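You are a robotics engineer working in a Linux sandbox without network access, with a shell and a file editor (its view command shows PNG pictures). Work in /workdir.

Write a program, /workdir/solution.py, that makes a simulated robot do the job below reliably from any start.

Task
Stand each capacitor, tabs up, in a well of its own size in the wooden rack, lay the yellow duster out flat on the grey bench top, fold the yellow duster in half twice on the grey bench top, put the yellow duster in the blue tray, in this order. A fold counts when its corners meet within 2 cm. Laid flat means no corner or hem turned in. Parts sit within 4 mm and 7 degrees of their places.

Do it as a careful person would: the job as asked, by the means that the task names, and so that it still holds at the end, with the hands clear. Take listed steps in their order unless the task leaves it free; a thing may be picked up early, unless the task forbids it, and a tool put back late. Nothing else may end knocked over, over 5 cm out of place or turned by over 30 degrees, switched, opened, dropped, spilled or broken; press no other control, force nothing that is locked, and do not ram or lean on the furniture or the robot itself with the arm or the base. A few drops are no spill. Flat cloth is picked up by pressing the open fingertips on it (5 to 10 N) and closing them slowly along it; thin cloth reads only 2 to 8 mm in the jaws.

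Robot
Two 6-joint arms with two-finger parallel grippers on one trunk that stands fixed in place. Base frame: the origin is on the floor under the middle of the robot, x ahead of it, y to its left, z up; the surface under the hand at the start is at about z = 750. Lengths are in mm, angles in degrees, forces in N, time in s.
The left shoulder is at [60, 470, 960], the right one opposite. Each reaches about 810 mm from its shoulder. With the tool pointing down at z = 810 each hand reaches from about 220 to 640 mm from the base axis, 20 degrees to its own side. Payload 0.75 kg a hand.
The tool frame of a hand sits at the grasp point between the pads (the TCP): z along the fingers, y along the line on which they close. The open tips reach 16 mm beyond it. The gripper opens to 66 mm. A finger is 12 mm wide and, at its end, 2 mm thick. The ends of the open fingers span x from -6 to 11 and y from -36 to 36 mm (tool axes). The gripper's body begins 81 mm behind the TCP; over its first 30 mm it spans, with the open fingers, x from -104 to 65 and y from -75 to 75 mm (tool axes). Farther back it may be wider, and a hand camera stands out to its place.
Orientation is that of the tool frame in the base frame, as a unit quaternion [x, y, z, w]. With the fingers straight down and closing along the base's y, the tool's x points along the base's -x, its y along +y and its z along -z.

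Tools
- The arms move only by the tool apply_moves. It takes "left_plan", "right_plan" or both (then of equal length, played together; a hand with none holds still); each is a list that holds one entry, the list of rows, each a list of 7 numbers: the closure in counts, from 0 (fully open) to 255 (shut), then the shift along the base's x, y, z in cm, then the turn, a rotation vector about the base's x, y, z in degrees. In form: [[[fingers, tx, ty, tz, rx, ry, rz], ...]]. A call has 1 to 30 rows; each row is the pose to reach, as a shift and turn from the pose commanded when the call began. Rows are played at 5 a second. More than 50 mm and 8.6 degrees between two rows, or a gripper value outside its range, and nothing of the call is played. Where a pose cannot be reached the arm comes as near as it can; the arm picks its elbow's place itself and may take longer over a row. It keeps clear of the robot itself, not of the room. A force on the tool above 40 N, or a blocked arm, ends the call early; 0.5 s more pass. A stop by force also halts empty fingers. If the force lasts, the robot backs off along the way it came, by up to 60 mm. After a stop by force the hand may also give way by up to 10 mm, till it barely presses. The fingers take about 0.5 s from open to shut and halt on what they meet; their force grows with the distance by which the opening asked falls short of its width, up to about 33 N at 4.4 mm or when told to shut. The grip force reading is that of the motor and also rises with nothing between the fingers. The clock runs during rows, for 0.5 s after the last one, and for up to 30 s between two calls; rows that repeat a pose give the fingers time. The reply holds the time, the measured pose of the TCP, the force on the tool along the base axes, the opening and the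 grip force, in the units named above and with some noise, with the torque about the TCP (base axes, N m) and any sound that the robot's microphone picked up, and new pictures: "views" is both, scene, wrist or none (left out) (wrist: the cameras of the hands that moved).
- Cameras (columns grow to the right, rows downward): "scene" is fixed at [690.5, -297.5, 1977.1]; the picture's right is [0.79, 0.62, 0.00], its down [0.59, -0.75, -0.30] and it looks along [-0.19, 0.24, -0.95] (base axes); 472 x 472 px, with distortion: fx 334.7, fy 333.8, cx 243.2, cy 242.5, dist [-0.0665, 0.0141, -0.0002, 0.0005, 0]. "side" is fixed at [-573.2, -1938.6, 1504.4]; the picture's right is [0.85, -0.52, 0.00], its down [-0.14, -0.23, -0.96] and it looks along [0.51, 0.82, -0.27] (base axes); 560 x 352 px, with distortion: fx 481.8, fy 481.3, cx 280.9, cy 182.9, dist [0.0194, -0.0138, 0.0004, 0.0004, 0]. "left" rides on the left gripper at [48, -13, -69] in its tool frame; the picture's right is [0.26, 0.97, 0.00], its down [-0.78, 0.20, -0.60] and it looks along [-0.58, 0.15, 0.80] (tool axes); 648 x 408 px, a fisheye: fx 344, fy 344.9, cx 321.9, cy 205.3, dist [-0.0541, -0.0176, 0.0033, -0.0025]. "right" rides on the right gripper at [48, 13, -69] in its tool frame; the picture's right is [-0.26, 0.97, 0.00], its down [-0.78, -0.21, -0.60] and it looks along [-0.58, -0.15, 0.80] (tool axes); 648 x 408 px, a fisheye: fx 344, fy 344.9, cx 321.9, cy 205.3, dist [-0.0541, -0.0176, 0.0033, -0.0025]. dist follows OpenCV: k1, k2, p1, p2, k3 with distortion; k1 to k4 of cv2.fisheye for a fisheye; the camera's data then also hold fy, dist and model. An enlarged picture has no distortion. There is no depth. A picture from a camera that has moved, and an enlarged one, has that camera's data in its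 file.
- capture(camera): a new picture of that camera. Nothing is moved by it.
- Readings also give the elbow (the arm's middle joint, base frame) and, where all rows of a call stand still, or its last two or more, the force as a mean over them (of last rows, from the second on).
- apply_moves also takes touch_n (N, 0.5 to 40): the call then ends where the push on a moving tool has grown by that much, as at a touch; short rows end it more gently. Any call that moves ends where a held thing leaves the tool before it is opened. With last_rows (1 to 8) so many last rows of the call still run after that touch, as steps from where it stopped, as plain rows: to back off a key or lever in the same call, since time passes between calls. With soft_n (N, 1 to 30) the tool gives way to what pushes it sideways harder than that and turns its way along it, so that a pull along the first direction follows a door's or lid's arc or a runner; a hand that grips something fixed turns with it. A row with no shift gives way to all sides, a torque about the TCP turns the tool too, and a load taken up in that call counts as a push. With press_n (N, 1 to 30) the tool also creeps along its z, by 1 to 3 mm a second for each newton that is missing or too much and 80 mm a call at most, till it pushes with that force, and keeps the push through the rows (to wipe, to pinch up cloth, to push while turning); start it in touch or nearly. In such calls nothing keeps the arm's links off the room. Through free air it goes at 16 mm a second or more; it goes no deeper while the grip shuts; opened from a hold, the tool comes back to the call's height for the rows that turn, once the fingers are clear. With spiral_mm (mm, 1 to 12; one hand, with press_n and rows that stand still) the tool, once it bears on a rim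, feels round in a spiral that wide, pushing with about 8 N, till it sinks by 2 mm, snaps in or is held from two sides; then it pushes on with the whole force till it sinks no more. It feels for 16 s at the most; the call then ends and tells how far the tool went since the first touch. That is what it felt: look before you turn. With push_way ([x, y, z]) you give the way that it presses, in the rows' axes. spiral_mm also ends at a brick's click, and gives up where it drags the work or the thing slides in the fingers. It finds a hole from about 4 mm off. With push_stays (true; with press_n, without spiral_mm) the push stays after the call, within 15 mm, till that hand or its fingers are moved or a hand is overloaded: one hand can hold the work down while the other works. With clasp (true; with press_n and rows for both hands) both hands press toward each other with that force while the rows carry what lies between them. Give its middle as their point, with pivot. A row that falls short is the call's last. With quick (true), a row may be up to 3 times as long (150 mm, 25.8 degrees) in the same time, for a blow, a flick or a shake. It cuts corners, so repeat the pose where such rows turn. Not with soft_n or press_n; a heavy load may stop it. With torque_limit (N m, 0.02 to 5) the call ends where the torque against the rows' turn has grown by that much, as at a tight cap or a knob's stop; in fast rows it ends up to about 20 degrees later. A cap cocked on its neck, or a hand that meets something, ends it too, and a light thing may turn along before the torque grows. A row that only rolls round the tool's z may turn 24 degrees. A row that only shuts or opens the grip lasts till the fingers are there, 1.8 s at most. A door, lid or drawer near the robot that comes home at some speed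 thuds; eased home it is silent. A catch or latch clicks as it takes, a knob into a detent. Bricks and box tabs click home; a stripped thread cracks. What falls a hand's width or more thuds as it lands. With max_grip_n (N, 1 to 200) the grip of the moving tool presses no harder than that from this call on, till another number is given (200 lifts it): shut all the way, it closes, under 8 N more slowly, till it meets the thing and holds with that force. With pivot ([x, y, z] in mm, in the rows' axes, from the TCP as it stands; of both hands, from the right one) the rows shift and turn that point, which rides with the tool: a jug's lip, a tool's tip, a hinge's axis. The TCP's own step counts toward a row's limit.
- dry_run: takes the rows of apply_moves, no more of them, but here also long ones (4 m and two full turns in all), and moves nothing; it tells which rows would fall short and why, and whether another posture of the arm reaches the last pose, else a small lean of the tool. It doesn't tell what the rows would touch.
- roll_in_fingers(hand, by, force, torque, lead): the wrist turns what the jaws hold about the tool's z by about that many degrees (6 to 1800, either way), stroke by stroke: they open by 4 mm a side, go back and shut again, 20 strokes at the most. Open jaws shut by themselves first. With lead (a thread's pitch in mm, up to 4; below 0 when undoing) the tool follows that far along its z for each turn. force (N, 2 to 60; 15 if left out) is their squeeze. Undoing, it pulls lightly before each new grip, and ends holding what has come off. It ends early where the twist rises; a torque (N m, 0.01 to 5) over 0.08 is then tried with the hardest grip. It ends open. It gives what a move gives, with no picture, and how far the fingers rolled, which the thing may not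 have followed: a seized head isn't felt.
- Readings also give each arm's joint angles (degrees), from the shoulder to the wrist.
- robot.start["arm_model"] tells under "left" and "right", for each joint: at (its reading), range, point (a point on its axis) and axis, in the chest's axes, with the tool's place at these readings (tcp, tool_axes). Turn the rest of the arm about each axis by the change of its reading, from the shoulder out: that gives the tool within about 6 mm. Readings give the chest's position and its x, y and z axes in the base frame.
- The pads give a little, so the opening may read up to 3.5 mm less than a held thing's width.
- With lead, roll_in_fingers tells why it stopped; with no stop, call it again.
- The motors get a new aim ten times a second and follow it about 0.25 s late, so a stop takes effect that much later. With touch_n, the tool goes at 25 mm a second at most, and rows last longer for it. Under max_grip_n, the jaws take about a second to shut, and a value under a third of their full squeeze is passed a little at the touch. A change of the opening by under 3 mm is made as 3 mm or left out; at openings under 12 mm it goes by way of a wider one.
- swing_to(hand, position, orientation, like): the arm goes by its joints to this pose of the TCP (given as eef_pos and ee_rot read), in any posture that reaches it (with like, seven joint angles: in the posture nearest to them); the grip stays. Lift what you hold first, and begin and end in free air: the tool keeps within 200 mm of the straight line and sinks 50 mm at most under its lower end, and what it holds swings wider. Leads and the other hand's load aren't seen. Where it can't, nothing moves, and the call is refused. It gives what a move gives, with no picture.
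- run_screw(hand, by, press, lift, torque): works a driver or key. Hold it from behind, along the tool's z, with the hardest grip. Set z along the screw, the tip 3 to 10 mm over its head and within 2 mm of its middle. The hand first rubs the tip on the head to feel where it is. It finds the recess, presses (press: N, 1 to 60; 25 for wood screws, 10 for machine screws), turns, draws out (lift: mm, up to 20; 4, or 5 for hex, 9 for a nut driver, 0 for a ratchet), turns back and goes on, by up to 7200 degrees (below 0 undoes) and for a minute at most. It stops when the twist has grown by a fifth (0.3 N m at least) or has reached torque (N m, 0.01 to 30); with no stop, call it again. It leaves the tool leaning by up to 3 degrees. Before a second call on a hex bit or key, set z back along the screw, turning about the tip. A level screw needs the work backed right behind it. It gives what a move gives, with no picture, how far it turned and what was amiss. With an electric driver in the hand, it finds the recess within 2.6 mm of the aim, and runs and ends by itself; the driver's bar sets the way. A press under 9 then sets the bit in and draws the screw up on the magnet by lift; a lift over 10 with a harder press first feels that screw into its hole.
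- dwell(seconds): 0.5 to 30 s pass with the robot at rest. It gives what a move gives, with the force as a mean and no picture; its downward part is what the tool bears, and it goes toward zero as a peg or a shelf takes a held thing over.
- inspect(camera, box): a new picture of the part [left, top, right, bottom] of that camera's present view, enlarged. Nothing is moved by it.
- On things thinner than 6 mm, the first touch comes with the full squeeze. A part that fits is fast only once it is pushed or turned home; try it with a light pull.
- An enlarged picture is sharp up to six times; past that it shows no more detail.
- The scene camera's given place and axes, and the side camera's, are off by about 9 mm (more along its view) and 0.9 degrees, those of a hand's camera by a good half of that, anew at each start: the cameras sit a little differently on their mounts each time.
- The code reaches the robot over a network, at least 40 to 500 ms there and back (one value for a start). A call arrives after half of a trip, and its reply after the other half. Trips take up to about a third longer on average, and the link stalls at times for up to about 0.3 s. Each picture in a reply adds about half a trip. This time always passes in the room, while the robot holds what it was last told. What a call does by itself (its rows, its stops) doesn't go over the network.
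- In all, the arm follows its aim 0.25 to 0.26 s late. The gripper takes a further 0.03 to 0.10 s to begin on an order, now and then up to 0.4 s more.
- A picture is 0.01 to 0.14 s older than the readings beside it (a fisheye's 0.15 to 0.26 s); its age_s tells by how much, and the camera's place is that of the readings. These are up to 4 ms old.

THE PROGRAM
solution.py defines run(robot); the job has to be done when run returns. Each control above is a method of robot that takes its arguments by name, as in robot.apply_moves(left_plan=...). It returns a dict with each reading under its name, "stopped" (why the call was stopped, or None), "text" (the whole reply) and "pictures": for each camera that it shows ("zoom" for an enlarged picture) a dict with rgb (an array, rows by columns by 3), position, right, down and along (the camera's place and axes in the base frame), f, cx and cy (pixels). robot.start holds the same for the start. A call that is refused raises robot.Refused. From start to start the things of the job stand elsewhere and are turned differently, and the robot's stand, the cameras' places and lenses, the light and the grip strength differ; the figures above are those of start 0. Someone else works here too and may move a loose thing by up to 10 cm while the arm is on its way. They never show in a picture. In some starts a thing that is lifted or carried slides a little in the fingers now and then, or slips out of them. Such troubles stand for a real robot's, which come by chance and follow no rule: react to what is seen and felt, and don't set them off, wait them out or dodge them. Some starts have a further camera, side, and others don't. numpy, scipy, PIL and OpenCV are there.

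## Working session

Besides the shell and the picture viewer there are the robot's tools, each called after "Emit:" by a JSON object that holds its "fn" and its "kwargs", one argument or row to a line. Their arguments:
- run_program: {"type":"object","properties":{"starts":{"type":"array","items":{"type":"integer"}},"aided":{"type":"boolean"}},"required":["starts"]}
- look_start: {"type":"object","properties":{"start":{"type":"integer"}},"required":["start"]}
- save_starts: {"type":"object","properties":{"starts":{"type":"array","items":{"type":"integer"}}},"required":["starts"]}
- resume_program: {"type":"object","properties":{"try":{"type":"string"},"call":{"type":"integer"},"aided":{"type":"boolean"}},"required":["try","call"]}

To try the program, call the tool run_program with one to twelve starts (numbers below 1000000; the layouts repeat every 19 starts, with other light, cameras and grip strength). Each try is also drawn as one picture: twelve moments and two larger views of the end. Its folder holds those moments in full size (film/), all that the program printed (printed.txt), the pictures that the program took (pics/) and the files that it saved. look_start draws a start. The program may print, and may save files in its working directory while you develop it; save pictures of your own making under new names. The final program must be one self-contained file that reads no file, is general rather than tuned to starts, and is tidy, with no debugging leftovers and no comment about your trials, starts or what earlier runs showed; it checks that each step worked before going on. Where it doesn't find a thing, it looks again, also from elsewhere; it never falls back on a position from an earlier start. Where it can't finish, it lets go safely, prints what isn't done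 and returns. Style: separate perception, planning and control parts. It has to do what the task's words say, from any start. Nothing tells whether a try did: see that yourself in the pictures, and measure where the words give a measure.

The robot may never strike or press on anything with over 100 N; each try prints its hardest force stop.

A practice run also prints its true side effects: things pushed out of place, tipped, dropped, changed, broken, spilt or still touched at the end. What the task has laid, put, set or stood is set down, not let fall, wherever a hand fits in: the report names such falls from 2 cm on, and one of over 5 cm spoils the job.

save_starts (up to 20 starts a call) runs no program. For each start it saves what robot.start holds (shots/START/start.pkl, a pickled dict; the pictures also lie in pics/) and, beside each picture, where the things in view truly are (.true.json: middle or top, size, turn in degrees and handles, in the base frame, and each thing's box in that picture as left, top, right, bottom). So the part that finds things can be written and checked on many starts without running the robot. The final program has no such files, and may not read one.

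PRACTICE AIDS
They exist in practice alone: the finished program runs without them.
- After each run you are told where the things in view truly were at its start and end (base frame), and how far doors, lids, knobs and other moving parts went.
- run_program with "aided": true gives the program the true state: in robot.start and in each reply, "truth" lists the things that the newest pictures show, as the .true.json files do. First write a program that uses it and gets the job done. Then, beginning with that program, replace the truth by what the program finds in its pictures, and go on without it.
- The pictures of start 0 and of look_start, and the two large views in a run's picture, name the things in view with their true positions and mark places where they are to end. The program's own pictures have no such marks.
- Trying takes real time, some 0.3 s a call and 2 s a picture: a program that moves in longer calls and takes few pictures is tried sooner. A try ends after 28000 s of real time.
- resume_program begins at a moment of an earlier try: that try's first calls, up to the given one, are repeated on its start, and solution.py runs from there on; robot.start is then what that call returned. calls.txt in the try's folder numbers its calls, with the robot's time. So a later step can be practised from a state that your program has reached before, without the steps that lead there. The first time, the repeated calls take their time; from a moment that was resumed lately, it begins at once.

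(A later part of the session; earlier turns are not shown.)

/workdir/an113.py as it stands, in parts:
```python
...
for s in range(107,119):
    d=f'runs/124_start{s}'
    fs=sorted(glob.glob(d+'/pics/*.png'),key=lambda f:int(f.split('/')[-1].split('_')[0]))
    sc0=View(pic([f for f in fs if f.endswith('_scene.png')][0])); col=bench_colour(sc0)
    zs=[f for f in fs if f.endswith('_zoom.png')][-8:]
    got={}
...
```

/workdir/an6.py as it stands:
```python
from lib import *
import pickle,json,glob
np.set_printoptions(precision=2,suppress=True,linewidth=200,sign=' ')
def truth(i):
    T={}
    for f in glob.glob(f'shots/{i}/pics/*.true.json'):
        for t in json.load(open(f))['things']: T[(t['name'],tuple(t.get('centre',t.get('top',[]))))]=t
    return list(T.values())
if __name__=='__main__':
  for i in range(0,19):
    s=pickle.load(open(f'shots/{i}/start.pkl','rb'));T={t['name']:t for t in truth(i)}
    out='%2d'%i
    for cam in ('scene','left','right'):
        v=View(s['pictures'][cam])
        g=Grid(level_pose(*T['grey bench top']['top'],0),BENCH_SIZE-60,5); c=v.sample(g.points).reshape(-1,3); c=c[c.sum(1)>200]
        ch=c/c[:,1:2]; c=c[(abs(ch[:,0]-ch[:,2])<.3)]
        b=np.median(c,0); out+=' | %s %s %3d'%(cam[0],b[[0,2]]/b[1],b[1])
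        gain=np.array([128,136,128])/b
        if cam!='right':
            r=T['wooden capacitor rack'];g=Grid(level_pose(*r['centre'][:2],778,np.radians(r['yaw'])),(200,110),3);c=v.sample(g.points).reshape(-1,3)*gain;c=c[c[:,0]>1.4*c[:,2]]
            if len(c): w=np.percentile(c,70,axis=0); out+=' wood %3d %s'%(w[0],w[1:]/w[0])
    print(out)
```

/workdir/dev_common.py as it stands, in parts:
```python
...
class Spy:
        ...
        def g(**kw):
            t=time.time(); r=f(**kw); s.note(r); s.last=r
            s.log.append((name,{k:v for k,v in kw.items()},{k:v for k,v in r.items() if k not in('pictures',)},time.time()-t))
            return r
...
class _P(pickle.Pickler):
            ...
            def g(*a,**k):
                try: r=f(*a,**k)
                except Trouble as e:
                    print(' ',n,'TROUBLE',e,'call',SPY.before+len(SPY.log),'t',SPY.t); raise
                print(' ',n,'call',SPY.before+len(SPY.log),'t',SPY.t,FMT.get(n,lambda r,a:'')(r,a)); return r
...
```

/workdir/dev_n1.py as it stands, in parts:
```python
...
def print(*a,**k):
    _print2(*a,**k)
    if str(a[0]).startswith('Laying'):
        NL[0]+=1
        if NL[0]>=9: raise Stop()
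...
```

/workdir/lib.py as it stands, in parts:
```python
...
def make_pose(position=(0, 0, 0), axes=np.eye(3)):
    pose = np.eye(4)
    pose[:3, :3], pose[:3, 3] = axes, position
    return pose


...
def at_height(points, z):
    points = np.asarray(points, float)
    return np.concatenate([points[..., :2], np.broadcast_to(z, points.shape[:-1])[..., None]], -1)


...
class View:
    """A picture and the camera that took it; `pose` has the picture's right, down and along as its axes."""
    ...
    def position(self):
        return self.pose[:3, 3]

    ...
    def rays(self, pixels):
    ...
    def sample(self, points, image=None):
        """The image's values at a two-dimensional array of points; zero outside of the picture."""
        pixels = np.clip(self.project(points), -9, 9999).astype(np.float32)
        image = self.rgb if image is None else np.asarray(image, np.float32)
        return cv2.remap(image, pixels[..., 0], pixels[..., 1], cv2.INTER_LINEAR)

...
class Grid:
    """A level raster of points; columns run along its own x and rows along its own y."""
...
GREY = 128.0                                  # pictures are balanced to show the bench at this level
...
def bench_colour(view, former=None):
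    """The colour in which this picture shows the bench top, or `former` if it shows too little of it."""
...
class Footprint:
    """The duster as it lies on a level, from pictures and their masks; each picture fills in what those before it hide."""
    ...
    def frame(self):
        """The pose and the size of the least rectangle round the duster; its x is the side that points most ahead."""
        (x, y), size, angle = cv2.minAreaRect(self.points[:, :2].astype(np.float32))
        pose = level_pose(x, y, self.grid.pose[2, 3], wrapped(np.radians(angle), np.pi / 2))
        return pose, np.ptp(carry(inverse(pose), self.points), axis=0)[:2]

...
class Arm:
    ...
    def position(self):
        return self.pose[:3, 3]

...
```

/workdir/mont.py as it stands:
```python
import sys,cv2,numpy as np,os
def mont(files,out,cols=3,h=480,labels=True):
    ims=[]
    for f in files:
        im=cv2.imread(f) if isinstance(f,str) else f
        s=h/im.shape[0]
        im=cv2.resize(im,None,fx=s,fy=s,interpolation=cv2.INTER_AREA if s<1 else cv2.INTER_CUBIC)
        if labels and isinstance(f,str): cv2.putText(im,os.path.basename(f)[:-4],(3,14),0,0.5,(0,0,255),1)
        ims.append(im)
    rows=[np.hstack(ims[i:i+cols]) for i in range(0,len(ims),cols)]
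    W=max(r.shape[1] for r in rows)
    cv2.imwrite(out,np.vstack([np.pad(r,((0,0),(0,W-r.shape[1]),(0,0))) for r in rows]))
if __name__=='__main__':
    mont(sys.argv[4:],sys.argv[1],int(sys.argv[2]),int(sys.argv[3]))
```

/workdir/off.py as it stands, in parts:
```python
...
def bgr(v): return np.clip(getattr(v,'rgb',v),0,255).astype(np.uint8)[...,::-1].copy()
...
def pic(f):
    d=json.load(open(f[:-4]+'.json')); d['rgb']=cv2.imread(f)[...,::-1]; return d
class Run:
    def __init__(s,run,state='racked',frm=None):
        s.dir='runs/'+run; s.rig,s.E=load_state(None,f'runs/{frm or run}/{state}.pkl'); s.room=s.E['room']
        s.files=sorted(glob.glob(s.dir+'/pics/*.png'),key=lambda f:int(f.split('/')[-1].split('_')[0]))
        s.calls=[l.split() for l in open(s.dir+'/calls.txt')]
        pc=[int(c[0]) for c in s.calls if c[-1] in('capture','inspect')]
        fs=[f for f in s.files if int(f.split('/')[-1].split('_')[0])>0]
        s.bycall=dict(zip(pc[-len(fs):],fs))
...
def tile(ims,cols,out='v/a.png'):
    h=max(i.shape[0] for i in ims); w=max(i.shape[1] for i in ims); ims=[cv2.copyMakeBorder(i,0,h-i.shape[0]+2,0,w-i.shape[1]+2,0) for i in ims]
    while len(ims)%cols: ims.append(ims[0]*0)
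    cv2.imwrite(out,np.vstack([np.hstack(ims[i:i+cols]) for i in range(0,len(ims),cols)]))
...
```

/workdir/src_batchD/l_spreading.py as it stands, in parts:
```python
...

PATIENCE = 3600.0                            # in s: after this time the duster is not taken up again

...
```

View /workdir/v/z_flat.png

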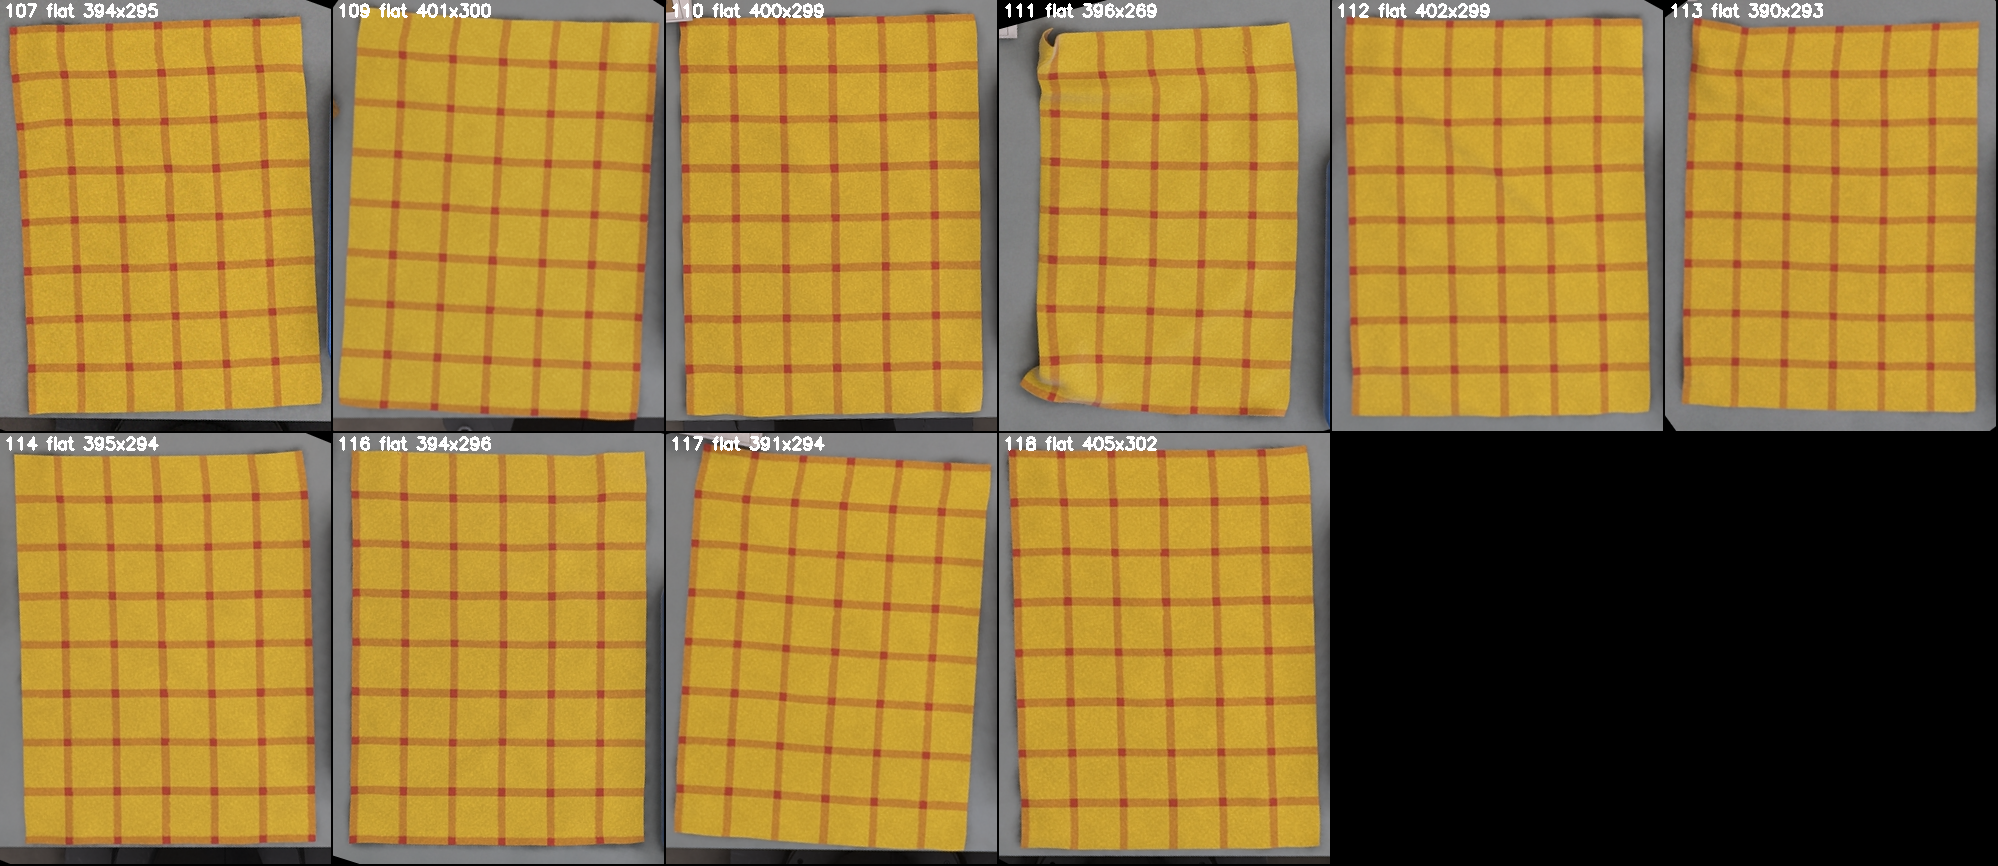

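View /workdir/v/z_half.png

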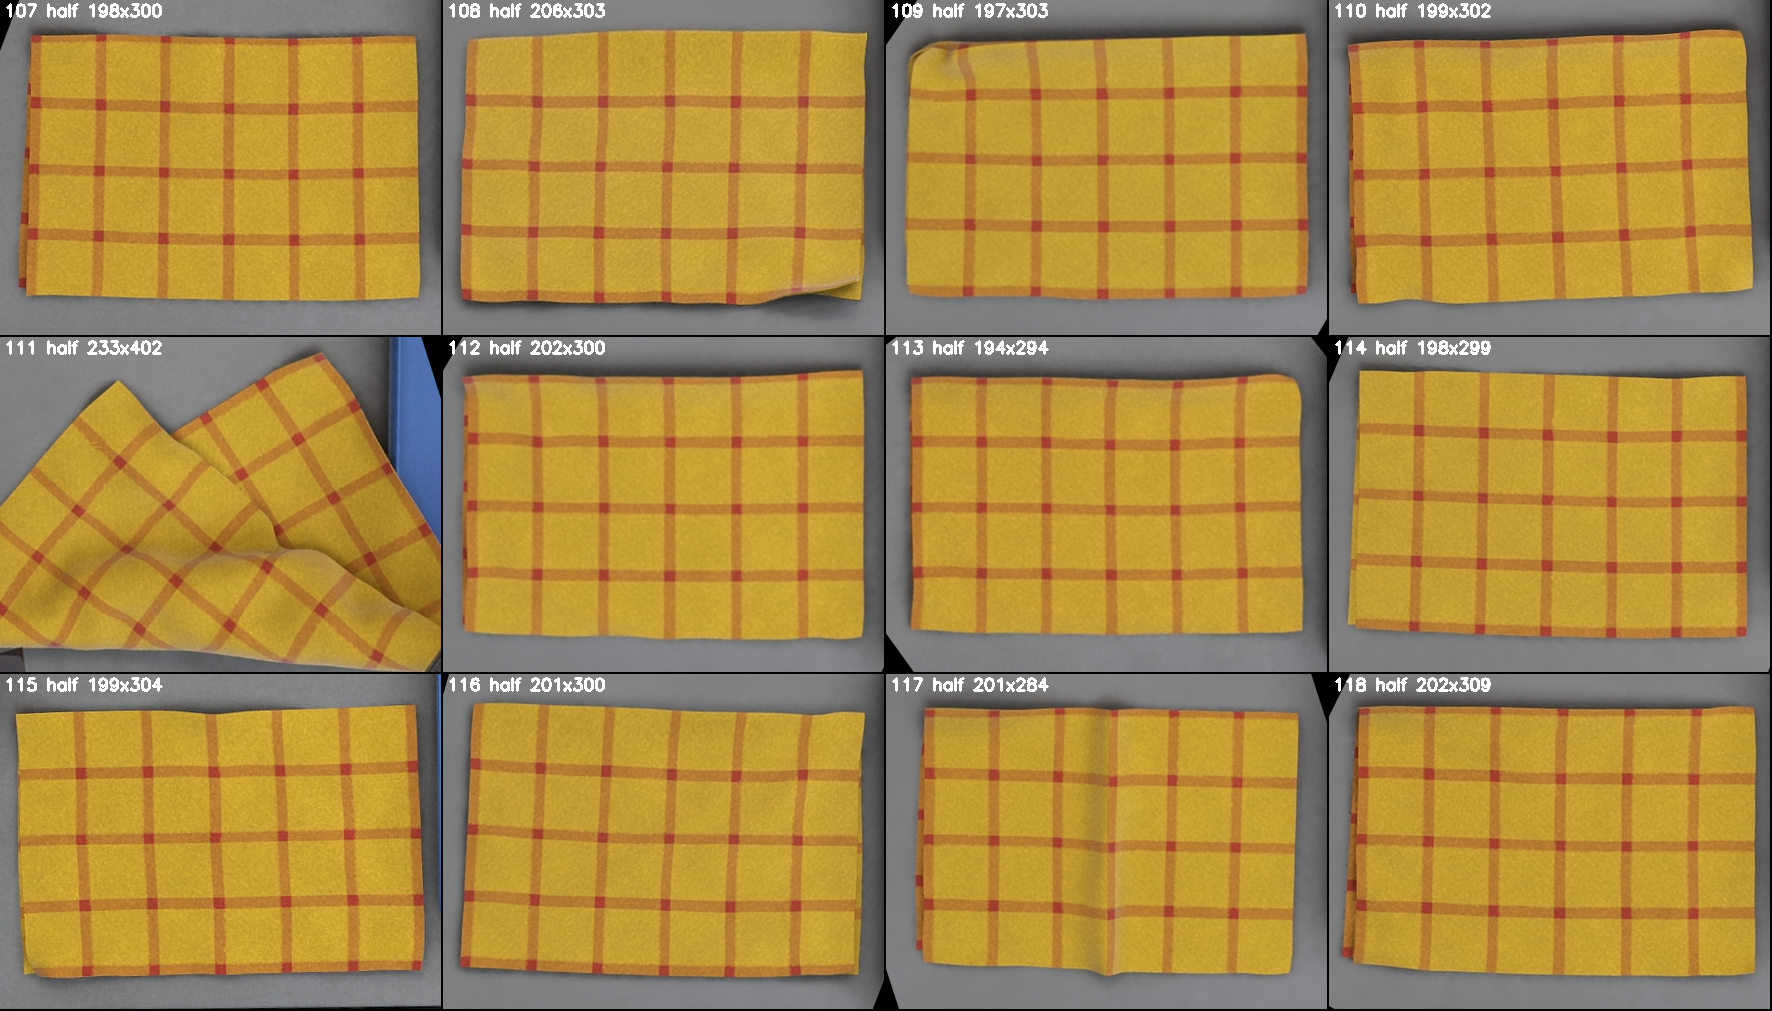

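View /workdir/v/z_quart.png

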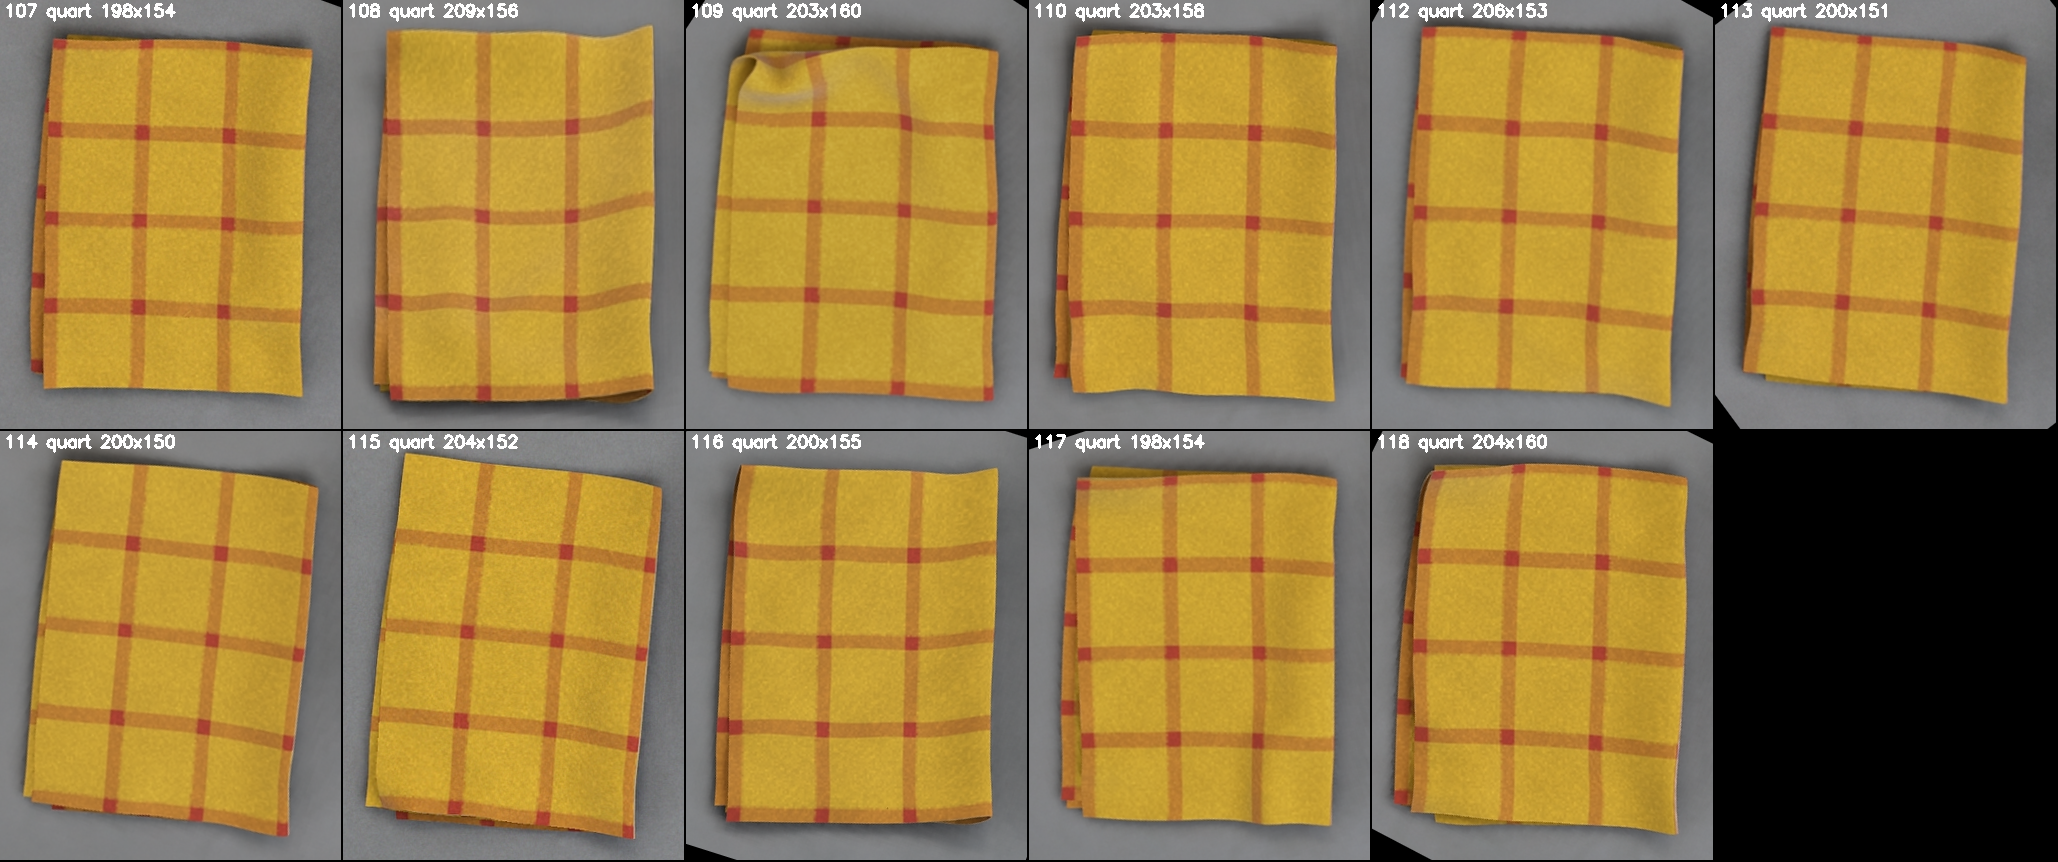

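View /workdir/v/z_tray.png

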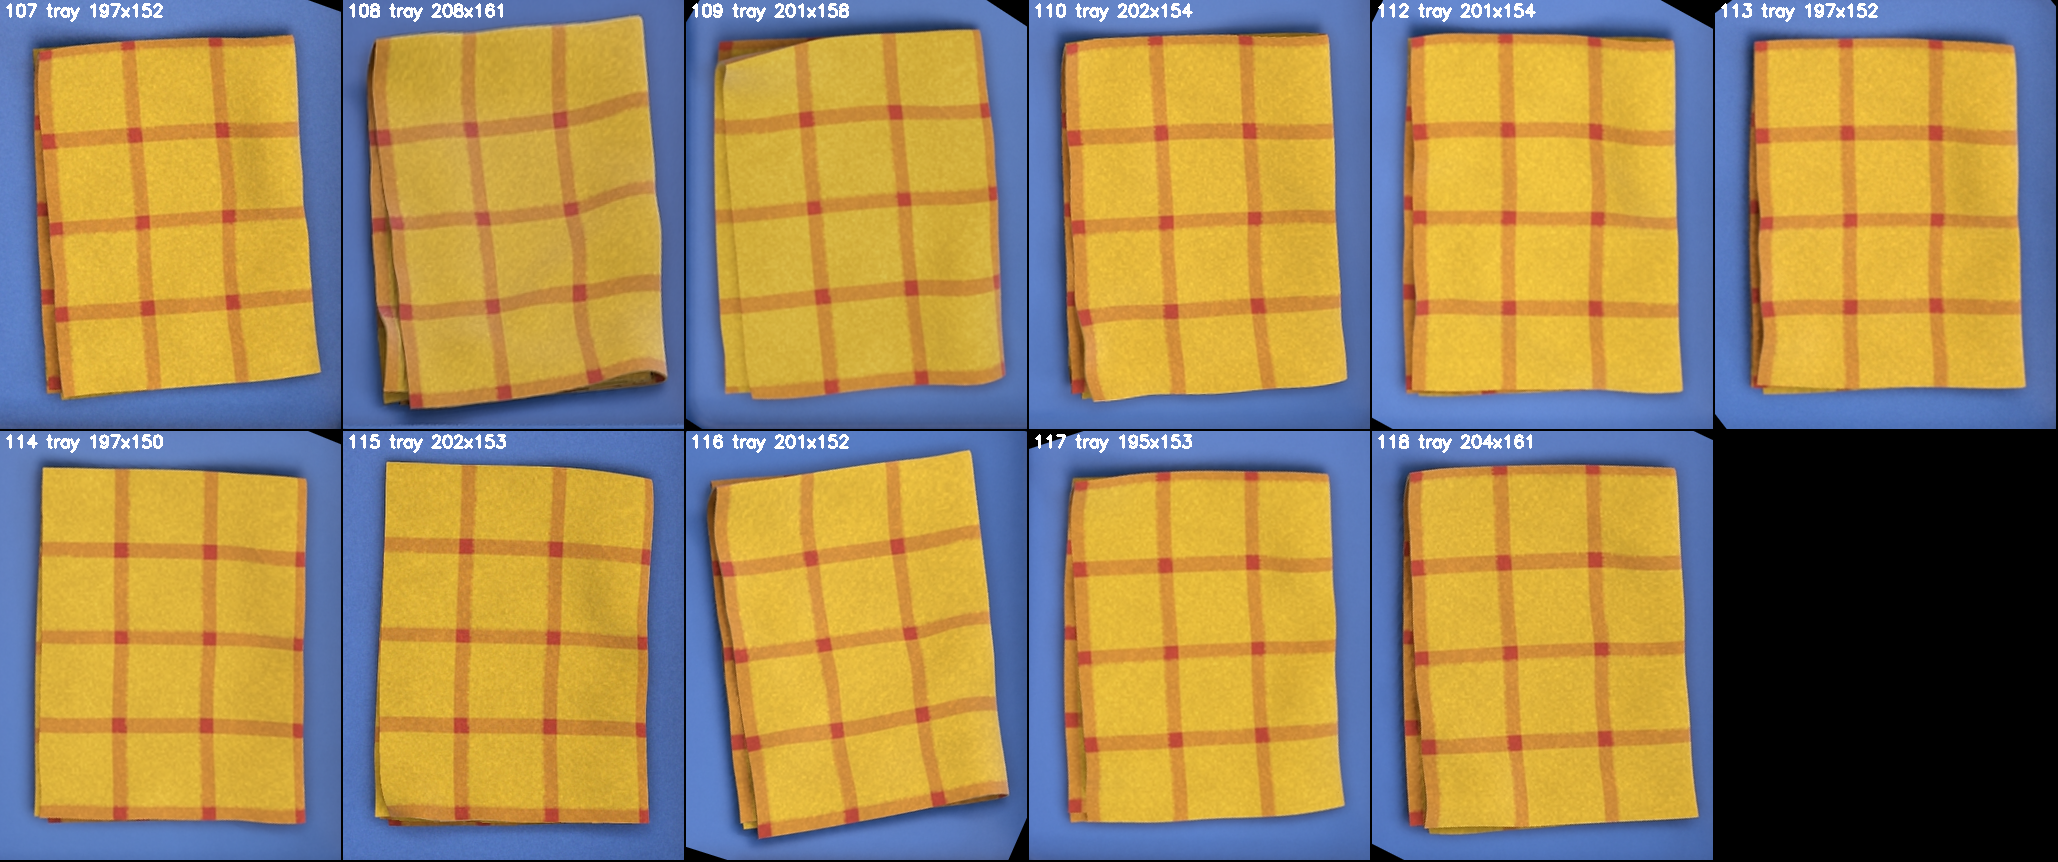

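```bash
cd /workdir; cat > an114.py <<'E'
from off import *
C={107:[[339,-189,758],[337,-188,756],[333,-197,755],[337,-196,768]],108:[[333,-194,762],[340,-190,755],[339,-181,756],[343,-179,761]],109:[[339,-168,755],[335,-175,760],[341,-161,758],[336,-160,757]],110:[[346,-183,763],[347,-184,755],[340,-190,755],[346,-192,775]],112:[[301,-178,760],[299,-178,759],[296,-185,755],[303,-181,763]],113:[[301,-182,757],[301,-181,755],[297,-188,755],[303,-183,759]],114:[[350,-182,755],[354,-176,759],[354,-174,757],[356,-176,756]],115:[[350,-183,755],[356,-184,763],[356,-175,762],[354,-178,755]],116:[[282,-202,759],[289,-199,755],[287,-194,758],[290,-192,760]],117:[[347,-169,758],[341,-170,757],[342,-178,755],[342,-180,759]],118:[[348,-176,759],[347,-179,755],[343,-189,755],[347,-184,760]]}
for s,c in C.items():
    c=np.array(c,float); d=c[:,None]-c; print(s,'3d %.1f plan %.1f'%(np.linalg.norm(d,axis=-1).max(),np.linalg.norm(d[...,:2],axis=-1).max()))
ims=[]
for s in (108,115,111):
    d=f'runs/124_start{s}'
    fs=sorted(glob.glob(d+'/pics/*.png'),key=lambda f:int(f.split('/')[-1].split('_')[0]))
    col=bench_colour(View(pic([f for f in fs if f.endswith('_scene.png')][0])))
    zs=[f for f in fs if f.endswith('_zoom.png')]; zs=zs[-14:] if s!=111 else zs[25:]
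    seq=[]
    for f in zs:
        v=View(pic(f)); v.rgb*=GREY/bench_colour(v,col)
        ray=v.rays(np.array([[v.rgb.shape[1]/2,v.rgb.shape[0]/2]]))[0]; c=v.position+ray*((752-v.position[2])/ray[2])
        fp=Footprint([(v,np.zeros(v.rgb.shape[:2],bool))],Grid(make_pose(at_height(c,753.)),(520,520),1.0))
        if not fp.cloth.any(): continue
        p,sz=fp.frame(); g=Grid(make_pose(at_height(p[:3,3],753.)),(430,330),1.3)
        im=np.ascontiguousarray(bgr(v.sample(g.points)).transpose(1,0,2)[::-1,::-1]); cv2.putText(im,f'{s} {f.split("/")[-1][:4]} {sz[0]:.0f}x{sz[1]:.0f}',(4,16),0,.55,(255,255,255),2)
        seq.append((sz,fp.area/sz.prod(),im))
    if s!=111: ims.append([im for sz,fill,im in seq if sz[0]>350][-1])
    else: ims+=[im for sz,fill,im in seq if sz[0]<260 and sz[1]<330 and fill>0.8][:14]
tile(ims,8)
E
timeout 120 python3 an114.py
```

```text
107 3d 14.4 plan 10.0
108 3d 18.1 plan 18.0
109 3d 15.4 plan 15.2
110 3d 21.6 plan 9.2
112 3d 11.4 plan 8.6
113 3d 8.8 plan 8.1
114 3d 9.2 plan 8.9
115 3d 12.2 plan 10.0
116 3d 12.8 plan 12.8
117 3d 12.1 plan 12.1
118 3d 14.5 plan 13.9
```

View /workdir/v/a.png

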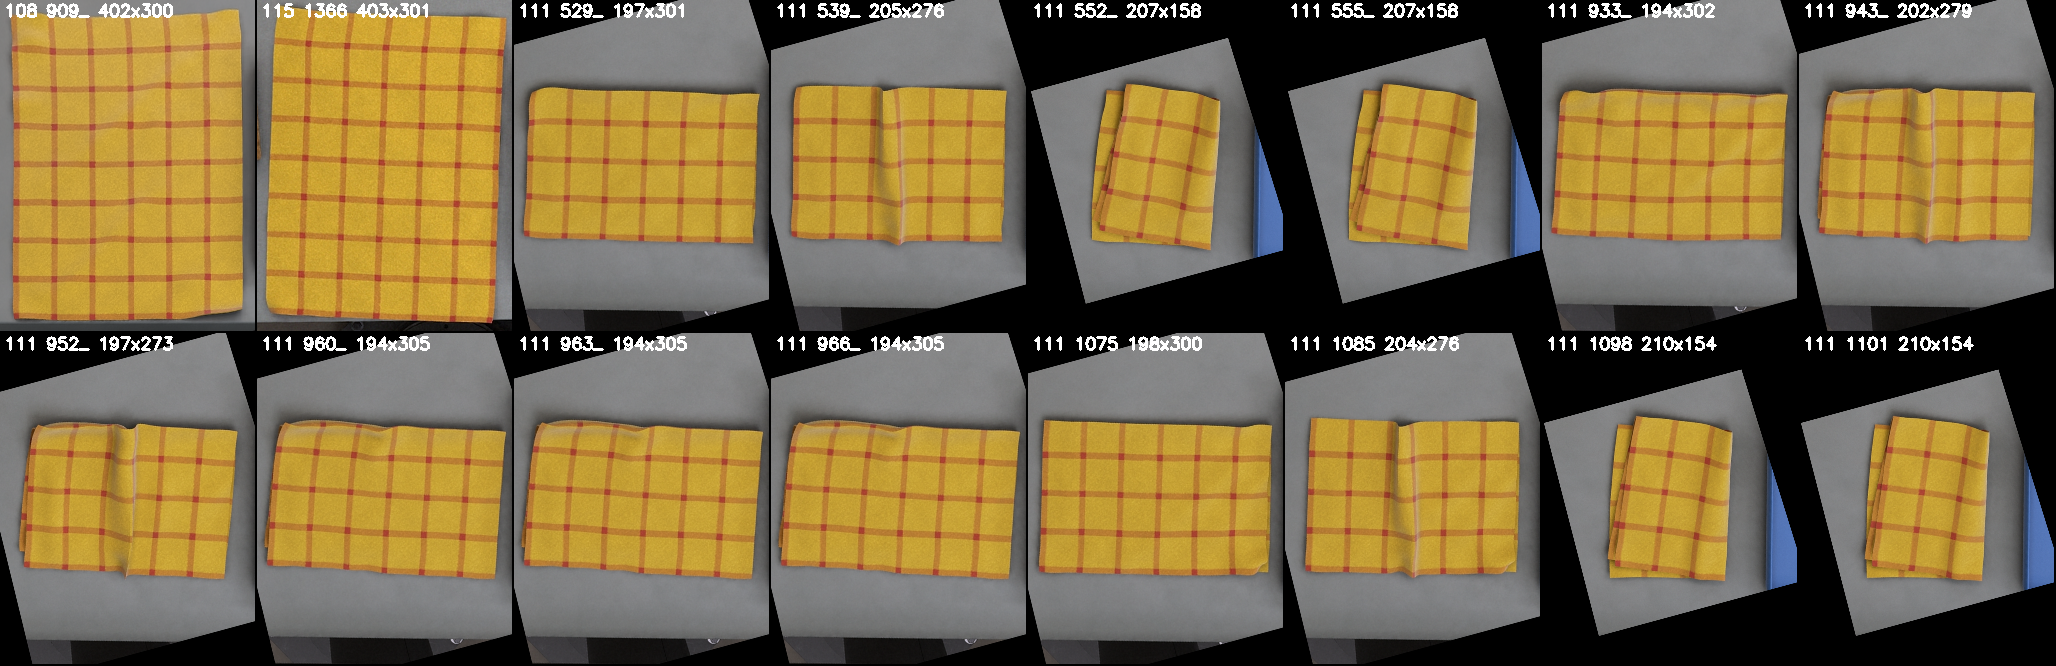

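View /workdir/runs/124_start113/film.png

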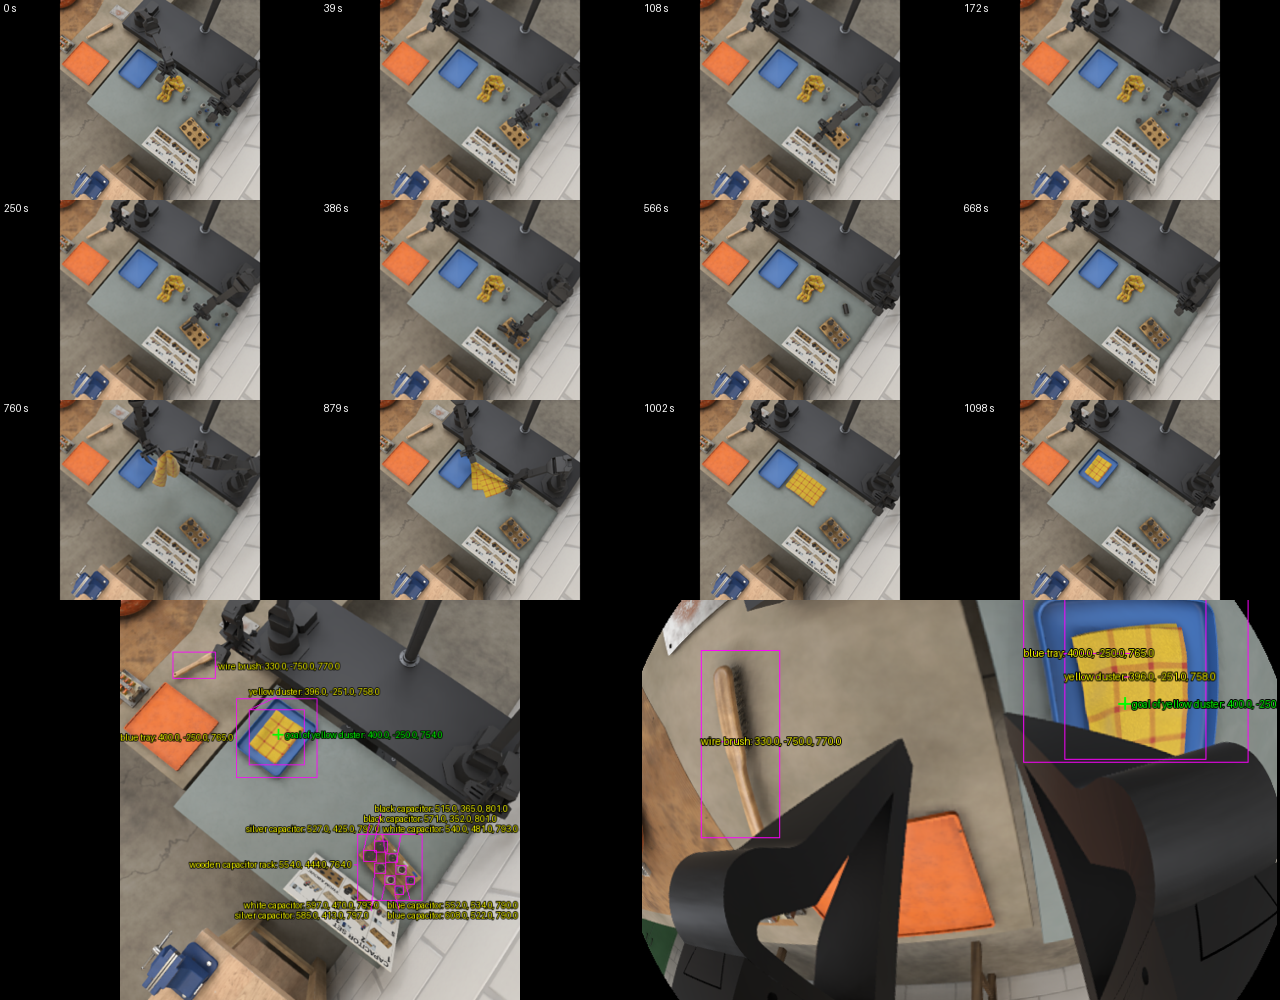

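```bash
cd /workdir; cmp solution.py solution_D.py && sed -i 's/^PATIENCE = 3600.0 /PATIENCE = 5400.0 /' src/l_spreading.py && python3 build.py; diff solution_D.py solution.py; python3 undef.py solution.py; python3 -c "import solution; print(solution.PATIENCE, callable(solution.run))"; grep -n -i -E "truth|open\(|pickle|imwrite|imread" solution.py
```

```text
2879c2879
< PATIENCE = 3600.0                            # in s: after this time the duster is not taken up again
---
> PATIENCE = 5400.0                            # in s: after this time the duster is not taken up again
undefined {}
unused ['run']
unused methods []
long lines 0 lines 3265
5400.0 True
```

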